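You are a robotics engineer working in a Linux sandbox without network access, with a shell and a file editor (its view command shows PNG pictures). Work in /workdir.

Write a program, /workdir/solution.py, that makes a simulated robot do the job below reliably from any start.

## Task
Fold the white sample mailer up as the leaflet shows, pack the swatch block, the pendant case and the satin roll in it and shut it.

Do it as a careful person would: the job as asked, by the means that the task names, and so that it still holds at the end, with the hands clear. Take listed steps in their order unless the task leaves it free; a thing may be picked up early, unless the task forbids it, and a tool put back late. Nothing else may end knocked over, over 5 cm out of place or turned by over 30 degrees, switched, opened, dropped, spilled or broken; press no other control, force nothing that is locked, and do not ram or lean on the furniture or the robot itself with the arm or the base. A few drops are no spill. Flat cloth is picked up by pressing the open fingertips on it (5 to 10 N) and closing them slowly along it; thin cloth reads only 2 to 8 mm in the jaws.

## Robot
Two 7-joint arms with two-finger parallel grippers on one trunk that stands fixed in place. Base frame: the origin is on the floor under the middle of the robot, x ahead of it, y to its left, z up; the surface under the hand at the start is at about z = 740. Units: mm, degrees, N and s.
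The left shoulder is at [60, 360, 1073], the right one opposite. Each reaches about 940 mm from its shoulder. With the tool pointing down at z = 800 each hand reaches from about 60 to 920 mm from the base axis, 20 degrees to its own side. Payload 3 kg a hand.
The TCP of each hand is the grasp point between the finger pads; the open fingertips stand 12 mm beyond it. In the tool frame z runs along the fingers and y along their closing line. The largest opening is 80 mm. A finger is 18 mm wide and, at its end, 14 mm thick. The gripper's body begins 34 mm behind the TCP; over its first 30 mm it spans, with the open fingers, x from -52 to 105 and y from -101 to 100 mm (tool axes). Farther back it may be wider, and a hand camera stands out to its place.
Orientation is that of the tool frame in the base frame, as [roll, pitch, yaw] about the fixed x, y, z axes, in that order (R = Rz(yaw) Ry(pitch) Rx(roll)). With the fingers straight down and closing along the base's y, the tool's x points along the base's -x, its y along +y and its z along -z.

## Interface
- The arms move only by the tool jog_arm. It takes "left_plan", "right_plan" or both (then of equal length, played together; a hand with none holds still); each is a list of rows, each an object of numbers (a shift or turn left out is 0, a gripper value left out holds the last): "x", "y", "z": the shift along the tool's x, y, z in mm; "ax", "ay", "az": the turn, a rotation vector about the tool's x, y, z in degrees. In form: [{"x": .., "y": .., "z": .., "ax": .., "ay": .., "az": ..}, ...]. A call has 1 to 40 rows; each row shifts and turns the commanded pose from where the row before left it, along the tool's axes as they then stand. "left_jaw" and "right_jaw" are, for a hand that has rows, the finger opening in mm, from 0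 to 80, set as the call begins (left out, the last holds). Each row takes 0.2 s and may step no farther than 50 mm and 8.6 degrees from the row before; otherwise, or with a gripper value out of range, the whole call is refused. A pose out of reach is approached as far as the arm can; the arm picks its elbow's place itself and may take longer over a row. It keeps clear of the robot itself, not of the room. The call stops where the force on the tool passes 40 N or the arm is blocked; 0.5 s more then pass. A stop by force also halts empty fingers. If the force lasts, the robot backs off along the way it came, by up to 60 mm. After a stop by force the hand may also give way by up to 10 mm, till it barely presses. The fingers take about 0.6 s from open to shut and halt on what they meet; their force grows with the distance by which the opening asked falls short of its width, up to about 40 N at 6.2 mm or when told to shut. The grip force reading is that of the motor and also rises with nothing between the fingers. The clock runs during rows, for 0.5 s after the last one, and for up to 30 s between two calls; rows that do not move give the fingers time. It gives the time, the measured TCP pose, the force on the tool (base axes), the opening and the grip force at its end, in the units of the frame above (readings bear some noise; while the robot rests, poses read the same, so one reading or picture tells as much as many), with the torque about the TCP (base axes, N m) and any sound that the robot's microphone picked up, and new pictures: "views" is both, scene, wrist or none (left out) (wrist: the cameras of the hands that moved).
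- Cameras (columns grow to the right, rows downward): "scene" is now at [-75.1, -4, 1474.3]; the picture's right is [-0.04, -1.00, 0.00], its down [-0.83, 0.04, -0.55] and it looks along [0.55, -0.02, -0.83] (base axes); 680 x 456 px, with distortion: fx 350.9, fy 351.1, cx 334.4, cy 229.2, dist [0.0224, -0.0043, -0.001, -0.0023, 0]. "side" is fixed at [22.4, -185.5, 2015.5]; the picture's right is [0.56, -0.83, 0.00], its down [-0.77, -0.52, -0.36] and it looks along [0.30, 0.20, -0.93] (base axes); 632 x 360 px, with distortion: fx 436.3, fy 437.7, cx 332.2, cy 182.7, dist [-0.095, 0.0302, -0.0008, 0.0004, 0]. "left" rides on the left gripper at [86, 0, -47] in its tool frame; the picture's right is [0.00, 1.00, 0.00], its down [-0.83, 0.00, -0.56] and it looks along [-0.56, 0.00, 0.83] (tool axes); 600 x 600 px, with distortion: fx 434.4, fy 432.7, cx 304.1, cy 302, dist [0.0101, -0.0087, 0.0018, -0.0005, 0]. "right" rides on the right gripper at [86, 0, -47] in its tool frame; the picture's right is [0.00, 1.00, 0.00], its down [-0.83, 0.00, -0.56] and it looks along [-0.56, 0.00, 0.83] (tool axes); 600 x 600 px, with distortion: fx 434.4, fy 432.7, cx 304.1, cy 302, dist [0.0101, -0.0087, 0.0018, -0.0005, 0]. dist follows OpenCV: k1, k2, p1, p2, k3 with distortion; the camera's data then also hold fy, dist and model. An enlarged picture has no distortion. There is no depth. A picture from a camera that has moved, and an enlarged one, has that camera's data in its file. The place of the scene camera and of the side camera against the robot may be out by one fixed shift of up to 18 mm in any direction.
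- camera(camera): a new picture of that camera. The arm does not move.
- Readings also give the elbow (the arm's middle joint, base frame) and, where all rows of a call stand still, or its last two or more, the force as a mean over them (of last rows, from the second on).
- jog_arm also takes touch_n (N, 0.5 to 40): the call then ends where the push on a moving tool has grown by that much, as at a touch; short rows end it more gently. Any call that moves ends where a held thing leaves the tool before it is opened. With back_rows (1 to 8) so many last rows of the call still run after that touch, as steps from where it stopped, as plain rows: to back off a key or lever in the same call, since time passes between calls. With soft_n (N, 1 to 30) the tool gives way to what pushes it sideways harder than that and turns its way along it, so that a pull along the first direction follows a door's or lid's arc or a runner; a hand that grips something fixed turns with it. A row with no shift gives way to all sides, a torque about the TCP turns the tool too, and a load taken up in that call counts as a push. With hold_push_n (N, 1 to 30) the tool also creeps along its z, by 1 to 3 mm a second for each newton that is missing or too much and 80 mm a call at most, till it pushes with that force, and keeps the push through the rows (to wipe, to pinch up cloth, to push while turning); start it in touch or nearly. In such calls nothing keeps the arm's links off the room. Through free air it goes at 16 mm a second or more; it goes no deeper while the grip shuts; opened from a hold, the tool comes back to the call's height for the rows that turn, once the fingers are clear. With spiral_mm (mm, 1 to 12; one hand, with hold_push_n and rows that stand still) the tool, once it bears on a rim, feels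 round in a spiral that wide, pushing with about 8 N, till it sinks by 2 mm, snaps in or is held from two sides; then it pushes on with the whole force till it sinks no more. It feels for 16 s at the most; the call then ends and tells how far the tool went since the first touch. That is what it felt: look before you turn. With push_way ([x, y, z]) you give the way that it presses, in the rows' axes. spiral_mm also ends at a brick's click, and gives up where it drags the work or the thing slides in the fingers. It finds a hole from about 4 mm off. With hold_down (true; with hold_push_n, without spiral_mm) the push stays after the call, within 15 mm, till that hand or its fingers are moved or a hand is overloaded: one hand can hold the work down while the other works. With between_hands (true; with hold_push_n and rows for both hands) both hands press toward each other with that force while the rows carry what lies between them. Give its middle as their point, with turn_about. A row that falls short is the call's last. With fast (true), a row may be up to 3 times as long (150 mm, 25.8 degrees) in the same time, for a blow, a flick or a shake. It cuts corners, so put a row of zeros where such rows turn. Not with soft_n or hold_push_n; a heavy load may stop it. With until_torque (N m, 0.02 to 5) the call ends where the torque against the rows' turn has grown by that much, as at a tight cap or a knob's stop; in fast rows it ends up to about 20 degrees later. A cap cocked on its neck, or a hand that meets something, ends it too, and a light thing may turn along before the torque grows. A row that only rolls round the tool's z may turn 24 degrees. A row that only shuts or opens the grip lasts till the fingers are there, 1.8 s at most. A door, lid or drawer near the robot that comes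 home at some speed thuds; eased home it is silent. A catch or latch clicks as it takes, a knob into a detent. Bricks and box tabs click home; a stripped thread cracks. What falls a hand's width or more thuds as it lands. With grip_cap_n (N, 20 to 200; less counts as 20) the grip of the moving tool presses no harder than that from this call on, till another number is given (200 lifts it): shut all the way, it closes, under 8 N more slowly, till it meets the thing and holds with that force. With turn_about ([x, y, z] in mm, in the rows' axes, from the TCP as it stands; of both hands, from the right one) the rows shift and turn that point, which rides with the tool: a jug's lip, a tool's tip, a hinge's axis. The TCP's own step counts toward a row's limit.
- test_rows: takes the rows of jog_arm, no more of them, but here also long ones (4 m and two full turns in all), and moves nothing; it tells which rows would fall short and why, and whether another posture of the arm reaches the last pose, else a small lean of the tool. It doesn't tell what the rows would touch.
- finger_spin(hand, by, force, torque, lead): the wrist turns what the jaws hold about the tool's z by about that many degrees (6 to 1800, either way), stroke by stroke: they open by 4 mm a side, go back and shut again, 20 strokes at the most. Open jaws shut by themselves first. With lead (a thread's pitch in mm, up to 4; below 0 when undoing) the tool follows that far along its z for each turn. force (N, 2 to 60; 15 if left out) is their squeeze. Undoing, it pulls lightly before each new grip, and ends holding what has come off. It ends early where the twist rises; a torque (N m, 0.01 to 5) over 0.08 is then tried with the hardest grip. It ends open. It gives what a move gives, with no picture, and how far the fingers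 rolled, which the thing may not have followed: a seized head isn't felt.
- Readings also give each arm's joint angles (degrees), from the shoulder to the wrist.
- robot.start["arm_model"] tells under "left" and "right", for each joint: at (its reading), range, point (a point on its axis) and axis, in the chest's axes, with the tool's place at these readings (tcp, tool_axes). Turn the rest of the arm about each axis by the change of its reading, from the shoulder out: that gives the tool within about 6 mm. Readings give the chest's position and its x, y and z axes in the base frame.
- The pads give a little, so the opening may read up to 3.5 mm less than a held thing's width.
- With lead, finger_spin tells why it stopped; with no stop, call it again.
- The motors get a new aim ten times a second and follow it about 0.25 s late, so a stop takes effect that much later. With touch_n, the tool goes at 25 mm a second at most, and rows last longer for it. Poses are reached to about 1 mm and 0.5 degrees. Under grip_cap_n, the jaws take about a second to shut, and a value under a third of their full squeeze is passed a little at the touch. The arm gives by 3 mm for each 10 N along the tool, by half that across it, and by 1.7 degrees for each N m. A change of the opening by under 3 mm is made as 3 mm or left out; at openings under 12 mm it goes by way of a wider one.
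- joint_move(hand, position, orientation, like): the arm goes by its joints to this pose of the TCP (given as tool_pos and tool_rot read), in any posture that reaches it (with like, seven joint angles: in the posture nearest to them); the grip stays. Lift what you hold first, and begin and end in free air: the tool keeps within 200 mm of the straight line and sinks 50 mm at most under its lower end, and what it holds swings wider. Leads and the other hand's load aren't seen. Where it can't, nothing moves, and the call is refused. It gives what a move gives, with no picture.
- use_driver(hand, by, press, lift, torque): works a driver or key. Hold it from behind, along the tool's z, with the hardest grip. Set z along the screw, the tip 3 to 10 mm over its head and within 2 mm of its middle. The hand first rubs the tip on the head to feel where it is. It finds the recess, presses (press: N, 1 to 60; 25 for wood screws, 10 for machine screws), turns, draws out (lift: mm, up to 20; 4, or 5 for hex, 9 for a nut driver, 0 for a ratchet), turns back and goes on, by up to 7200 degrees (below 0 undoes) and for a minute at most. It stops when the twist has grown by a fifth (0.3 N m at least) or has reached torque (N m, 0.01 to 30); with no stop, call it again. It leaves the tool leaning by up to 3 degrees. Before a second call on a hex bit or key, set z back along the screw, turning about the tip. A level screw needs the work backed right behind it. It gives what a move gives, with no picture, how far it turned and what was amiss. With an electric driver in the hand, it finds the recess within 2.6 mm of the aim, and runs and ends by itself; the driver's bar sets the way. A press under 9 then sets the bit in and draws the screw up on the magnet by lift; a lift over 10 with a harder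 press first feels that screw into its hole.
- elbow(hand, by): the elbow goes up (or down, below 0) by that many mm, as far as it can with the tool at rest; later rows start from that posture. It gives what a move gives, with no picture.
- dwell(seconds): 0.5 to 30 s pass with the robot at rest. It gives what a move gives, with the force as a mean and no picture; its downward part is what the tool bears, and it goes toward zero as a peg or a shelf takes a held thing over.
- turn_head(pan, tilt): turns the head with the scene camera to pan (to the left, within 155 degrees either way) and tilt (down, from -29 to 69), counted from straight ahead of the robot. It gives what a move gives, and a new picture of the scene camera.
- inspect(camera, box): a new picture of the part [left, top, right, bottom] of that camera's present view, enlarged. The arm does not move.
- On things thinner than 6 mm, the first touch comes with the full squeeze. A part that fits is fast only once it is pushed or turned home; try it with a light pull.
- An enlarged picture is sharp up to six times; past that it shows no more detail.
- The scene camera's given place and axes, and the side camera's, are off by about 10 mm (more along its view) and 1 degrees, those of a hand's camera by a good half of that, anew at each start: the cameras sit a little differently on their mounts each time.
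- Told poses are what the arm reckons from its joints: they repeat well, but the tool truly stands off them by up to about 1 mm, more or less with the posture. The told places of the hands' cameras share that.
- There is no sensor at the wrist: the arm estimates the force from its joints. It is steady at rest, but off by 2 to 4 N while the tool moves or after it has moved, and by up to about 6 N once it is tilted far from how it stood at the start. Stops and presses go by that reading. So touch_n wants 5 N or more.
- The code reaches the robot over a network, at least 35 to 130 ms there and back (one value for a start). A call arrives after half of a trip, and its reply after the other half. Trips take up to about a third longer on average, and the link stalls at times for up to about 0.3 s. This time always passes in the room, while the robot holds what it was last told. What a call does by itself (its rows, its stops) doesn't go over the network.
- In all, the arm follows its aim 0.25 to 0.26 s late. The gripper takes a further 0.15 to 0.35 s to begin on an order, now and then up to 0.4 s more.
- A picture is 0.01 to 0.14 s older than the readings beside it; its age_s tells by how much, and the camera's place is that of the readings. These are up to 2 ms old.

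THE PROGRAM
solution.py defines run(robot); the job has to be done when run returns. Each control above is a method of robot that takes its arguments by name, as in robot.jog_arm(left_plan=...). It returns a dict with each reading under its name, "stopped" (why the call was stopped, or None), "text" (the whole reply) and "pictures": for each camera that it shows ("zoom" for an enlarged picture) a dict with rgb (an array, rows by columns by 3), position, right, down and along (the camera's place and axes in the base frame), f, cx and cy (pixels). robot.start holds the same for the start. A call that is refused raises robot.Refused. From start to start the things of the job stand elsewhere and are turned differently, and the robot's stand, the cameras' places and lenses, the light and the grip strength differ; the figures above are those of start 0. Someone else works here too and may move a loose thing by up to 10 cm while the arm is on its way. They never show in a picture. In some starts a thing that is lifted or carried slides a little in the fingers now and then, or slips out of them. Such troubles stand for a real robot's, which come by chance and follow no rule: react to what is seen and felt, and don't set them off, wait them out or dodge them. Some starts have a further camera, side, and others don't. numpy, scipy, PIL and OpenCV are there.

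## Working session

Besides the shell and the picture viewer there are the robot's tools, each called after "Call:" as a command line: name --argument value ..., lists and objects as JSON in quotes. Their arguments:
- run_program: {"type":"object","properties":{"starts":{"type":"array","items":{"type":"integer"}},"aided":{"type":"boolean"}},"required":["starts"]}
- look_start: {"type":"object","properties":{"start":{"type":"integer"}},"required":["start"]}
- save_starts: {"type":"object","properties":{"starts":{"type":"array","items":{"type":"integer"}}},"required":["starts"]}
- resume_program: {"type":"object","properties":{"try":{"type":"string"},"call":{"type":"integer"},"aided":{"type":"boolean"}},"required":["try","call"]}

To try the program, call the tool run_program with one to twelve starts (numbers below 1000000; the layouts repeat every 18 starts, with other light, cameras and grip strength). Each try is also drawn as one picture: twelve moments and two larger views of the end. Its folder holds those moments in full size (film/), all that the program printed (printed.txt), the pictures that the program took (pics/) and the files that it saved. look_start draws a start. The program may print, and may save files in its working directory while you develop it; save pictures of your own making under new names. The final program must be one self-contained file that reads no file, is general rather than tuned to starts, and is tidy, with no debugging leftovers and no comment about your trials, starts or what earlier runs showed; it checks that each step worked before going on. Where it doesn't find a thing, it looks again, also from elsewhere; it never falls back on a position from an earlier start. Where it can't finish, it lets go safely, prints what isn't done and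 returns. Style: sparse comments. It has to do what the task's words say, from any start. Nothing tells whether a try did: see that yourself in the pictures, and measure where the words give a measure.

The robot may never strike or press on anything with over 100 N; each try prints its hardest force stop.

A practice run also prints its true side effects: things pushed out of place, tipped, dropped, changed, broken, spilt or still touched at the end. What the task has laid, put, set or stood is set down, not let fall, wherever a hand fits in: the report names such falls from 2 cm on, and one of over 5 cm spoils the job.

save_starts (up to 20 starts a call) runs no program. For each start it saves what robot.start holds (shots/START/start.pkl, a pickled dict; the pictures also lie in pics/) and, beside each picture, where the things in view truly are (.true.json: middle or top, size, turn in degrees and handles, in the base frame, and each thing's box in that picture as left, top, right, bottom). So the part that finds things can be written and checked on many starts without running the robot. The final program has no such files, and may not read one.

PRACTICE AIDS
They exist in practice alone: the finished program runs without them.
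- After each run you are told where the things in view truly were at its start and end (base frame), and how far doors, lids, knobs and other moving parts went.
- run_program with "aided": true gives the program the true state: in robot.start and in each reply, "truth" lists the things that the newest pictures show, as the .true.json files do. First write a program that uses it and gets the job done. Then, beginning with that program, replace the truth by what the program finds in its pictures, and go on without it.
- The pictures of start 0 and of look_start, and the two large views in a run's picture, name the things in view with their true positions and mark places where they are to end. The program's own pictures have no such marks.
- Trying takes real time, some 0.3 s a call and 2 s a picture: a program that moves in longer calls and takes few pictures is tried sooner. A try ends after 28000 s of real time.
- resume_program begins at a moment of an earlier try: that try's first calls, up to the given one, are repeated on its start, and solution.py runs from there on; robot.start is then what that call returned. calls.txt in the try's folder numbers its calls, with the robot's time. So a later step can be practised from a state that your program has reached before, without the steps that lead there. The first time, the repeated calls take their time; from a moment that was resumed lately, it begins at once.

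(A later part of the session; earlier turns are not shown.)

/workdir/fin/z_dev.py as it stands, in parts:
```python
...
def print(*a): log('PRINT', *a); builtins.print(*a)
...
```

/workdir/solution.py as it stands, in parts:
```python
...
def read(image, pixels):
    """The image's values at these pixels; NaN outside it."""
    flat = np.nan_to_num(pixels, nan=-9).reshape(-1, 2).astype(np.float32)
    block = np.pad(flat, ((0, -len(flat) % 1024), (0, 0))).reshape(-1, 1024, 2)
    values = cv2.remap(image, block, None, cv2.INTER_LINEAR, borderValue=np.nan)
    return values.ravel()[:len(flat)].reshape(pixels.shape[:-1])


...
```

View /tmp/vf.png

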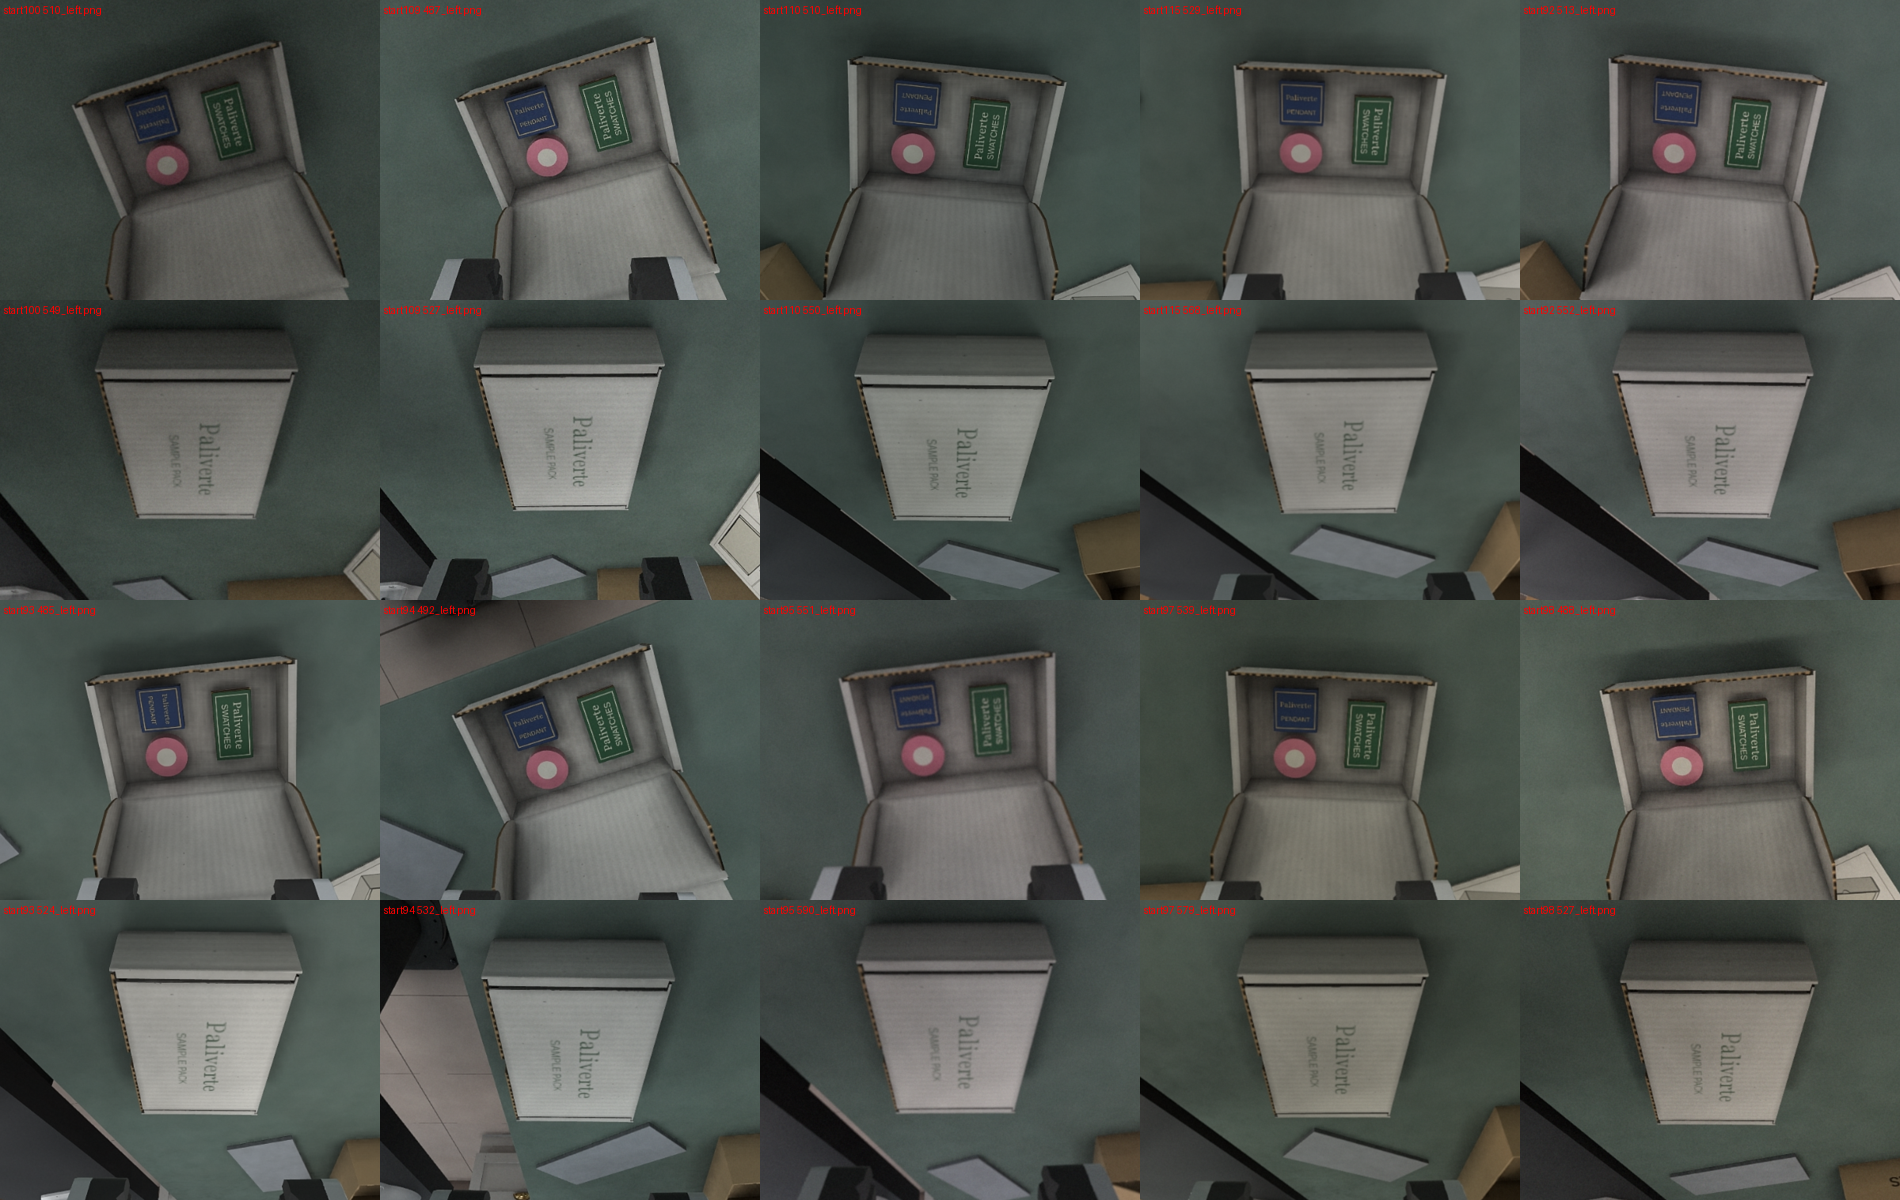

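```bash
cd /workdir; ls -l solution.py; wc -l solution.py; python3 -c "import ast;ast.parse(open('solution.py').read());print('parses')"; grep -nE "open\(|pickle|imwrite|\.save\(|truth|np\.load|TODO|debug" solution.py | head
```

```text
-rw-r--r-- 1 agent agent 92463 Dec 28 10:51 solution.py
2057 solution.py
parses
```

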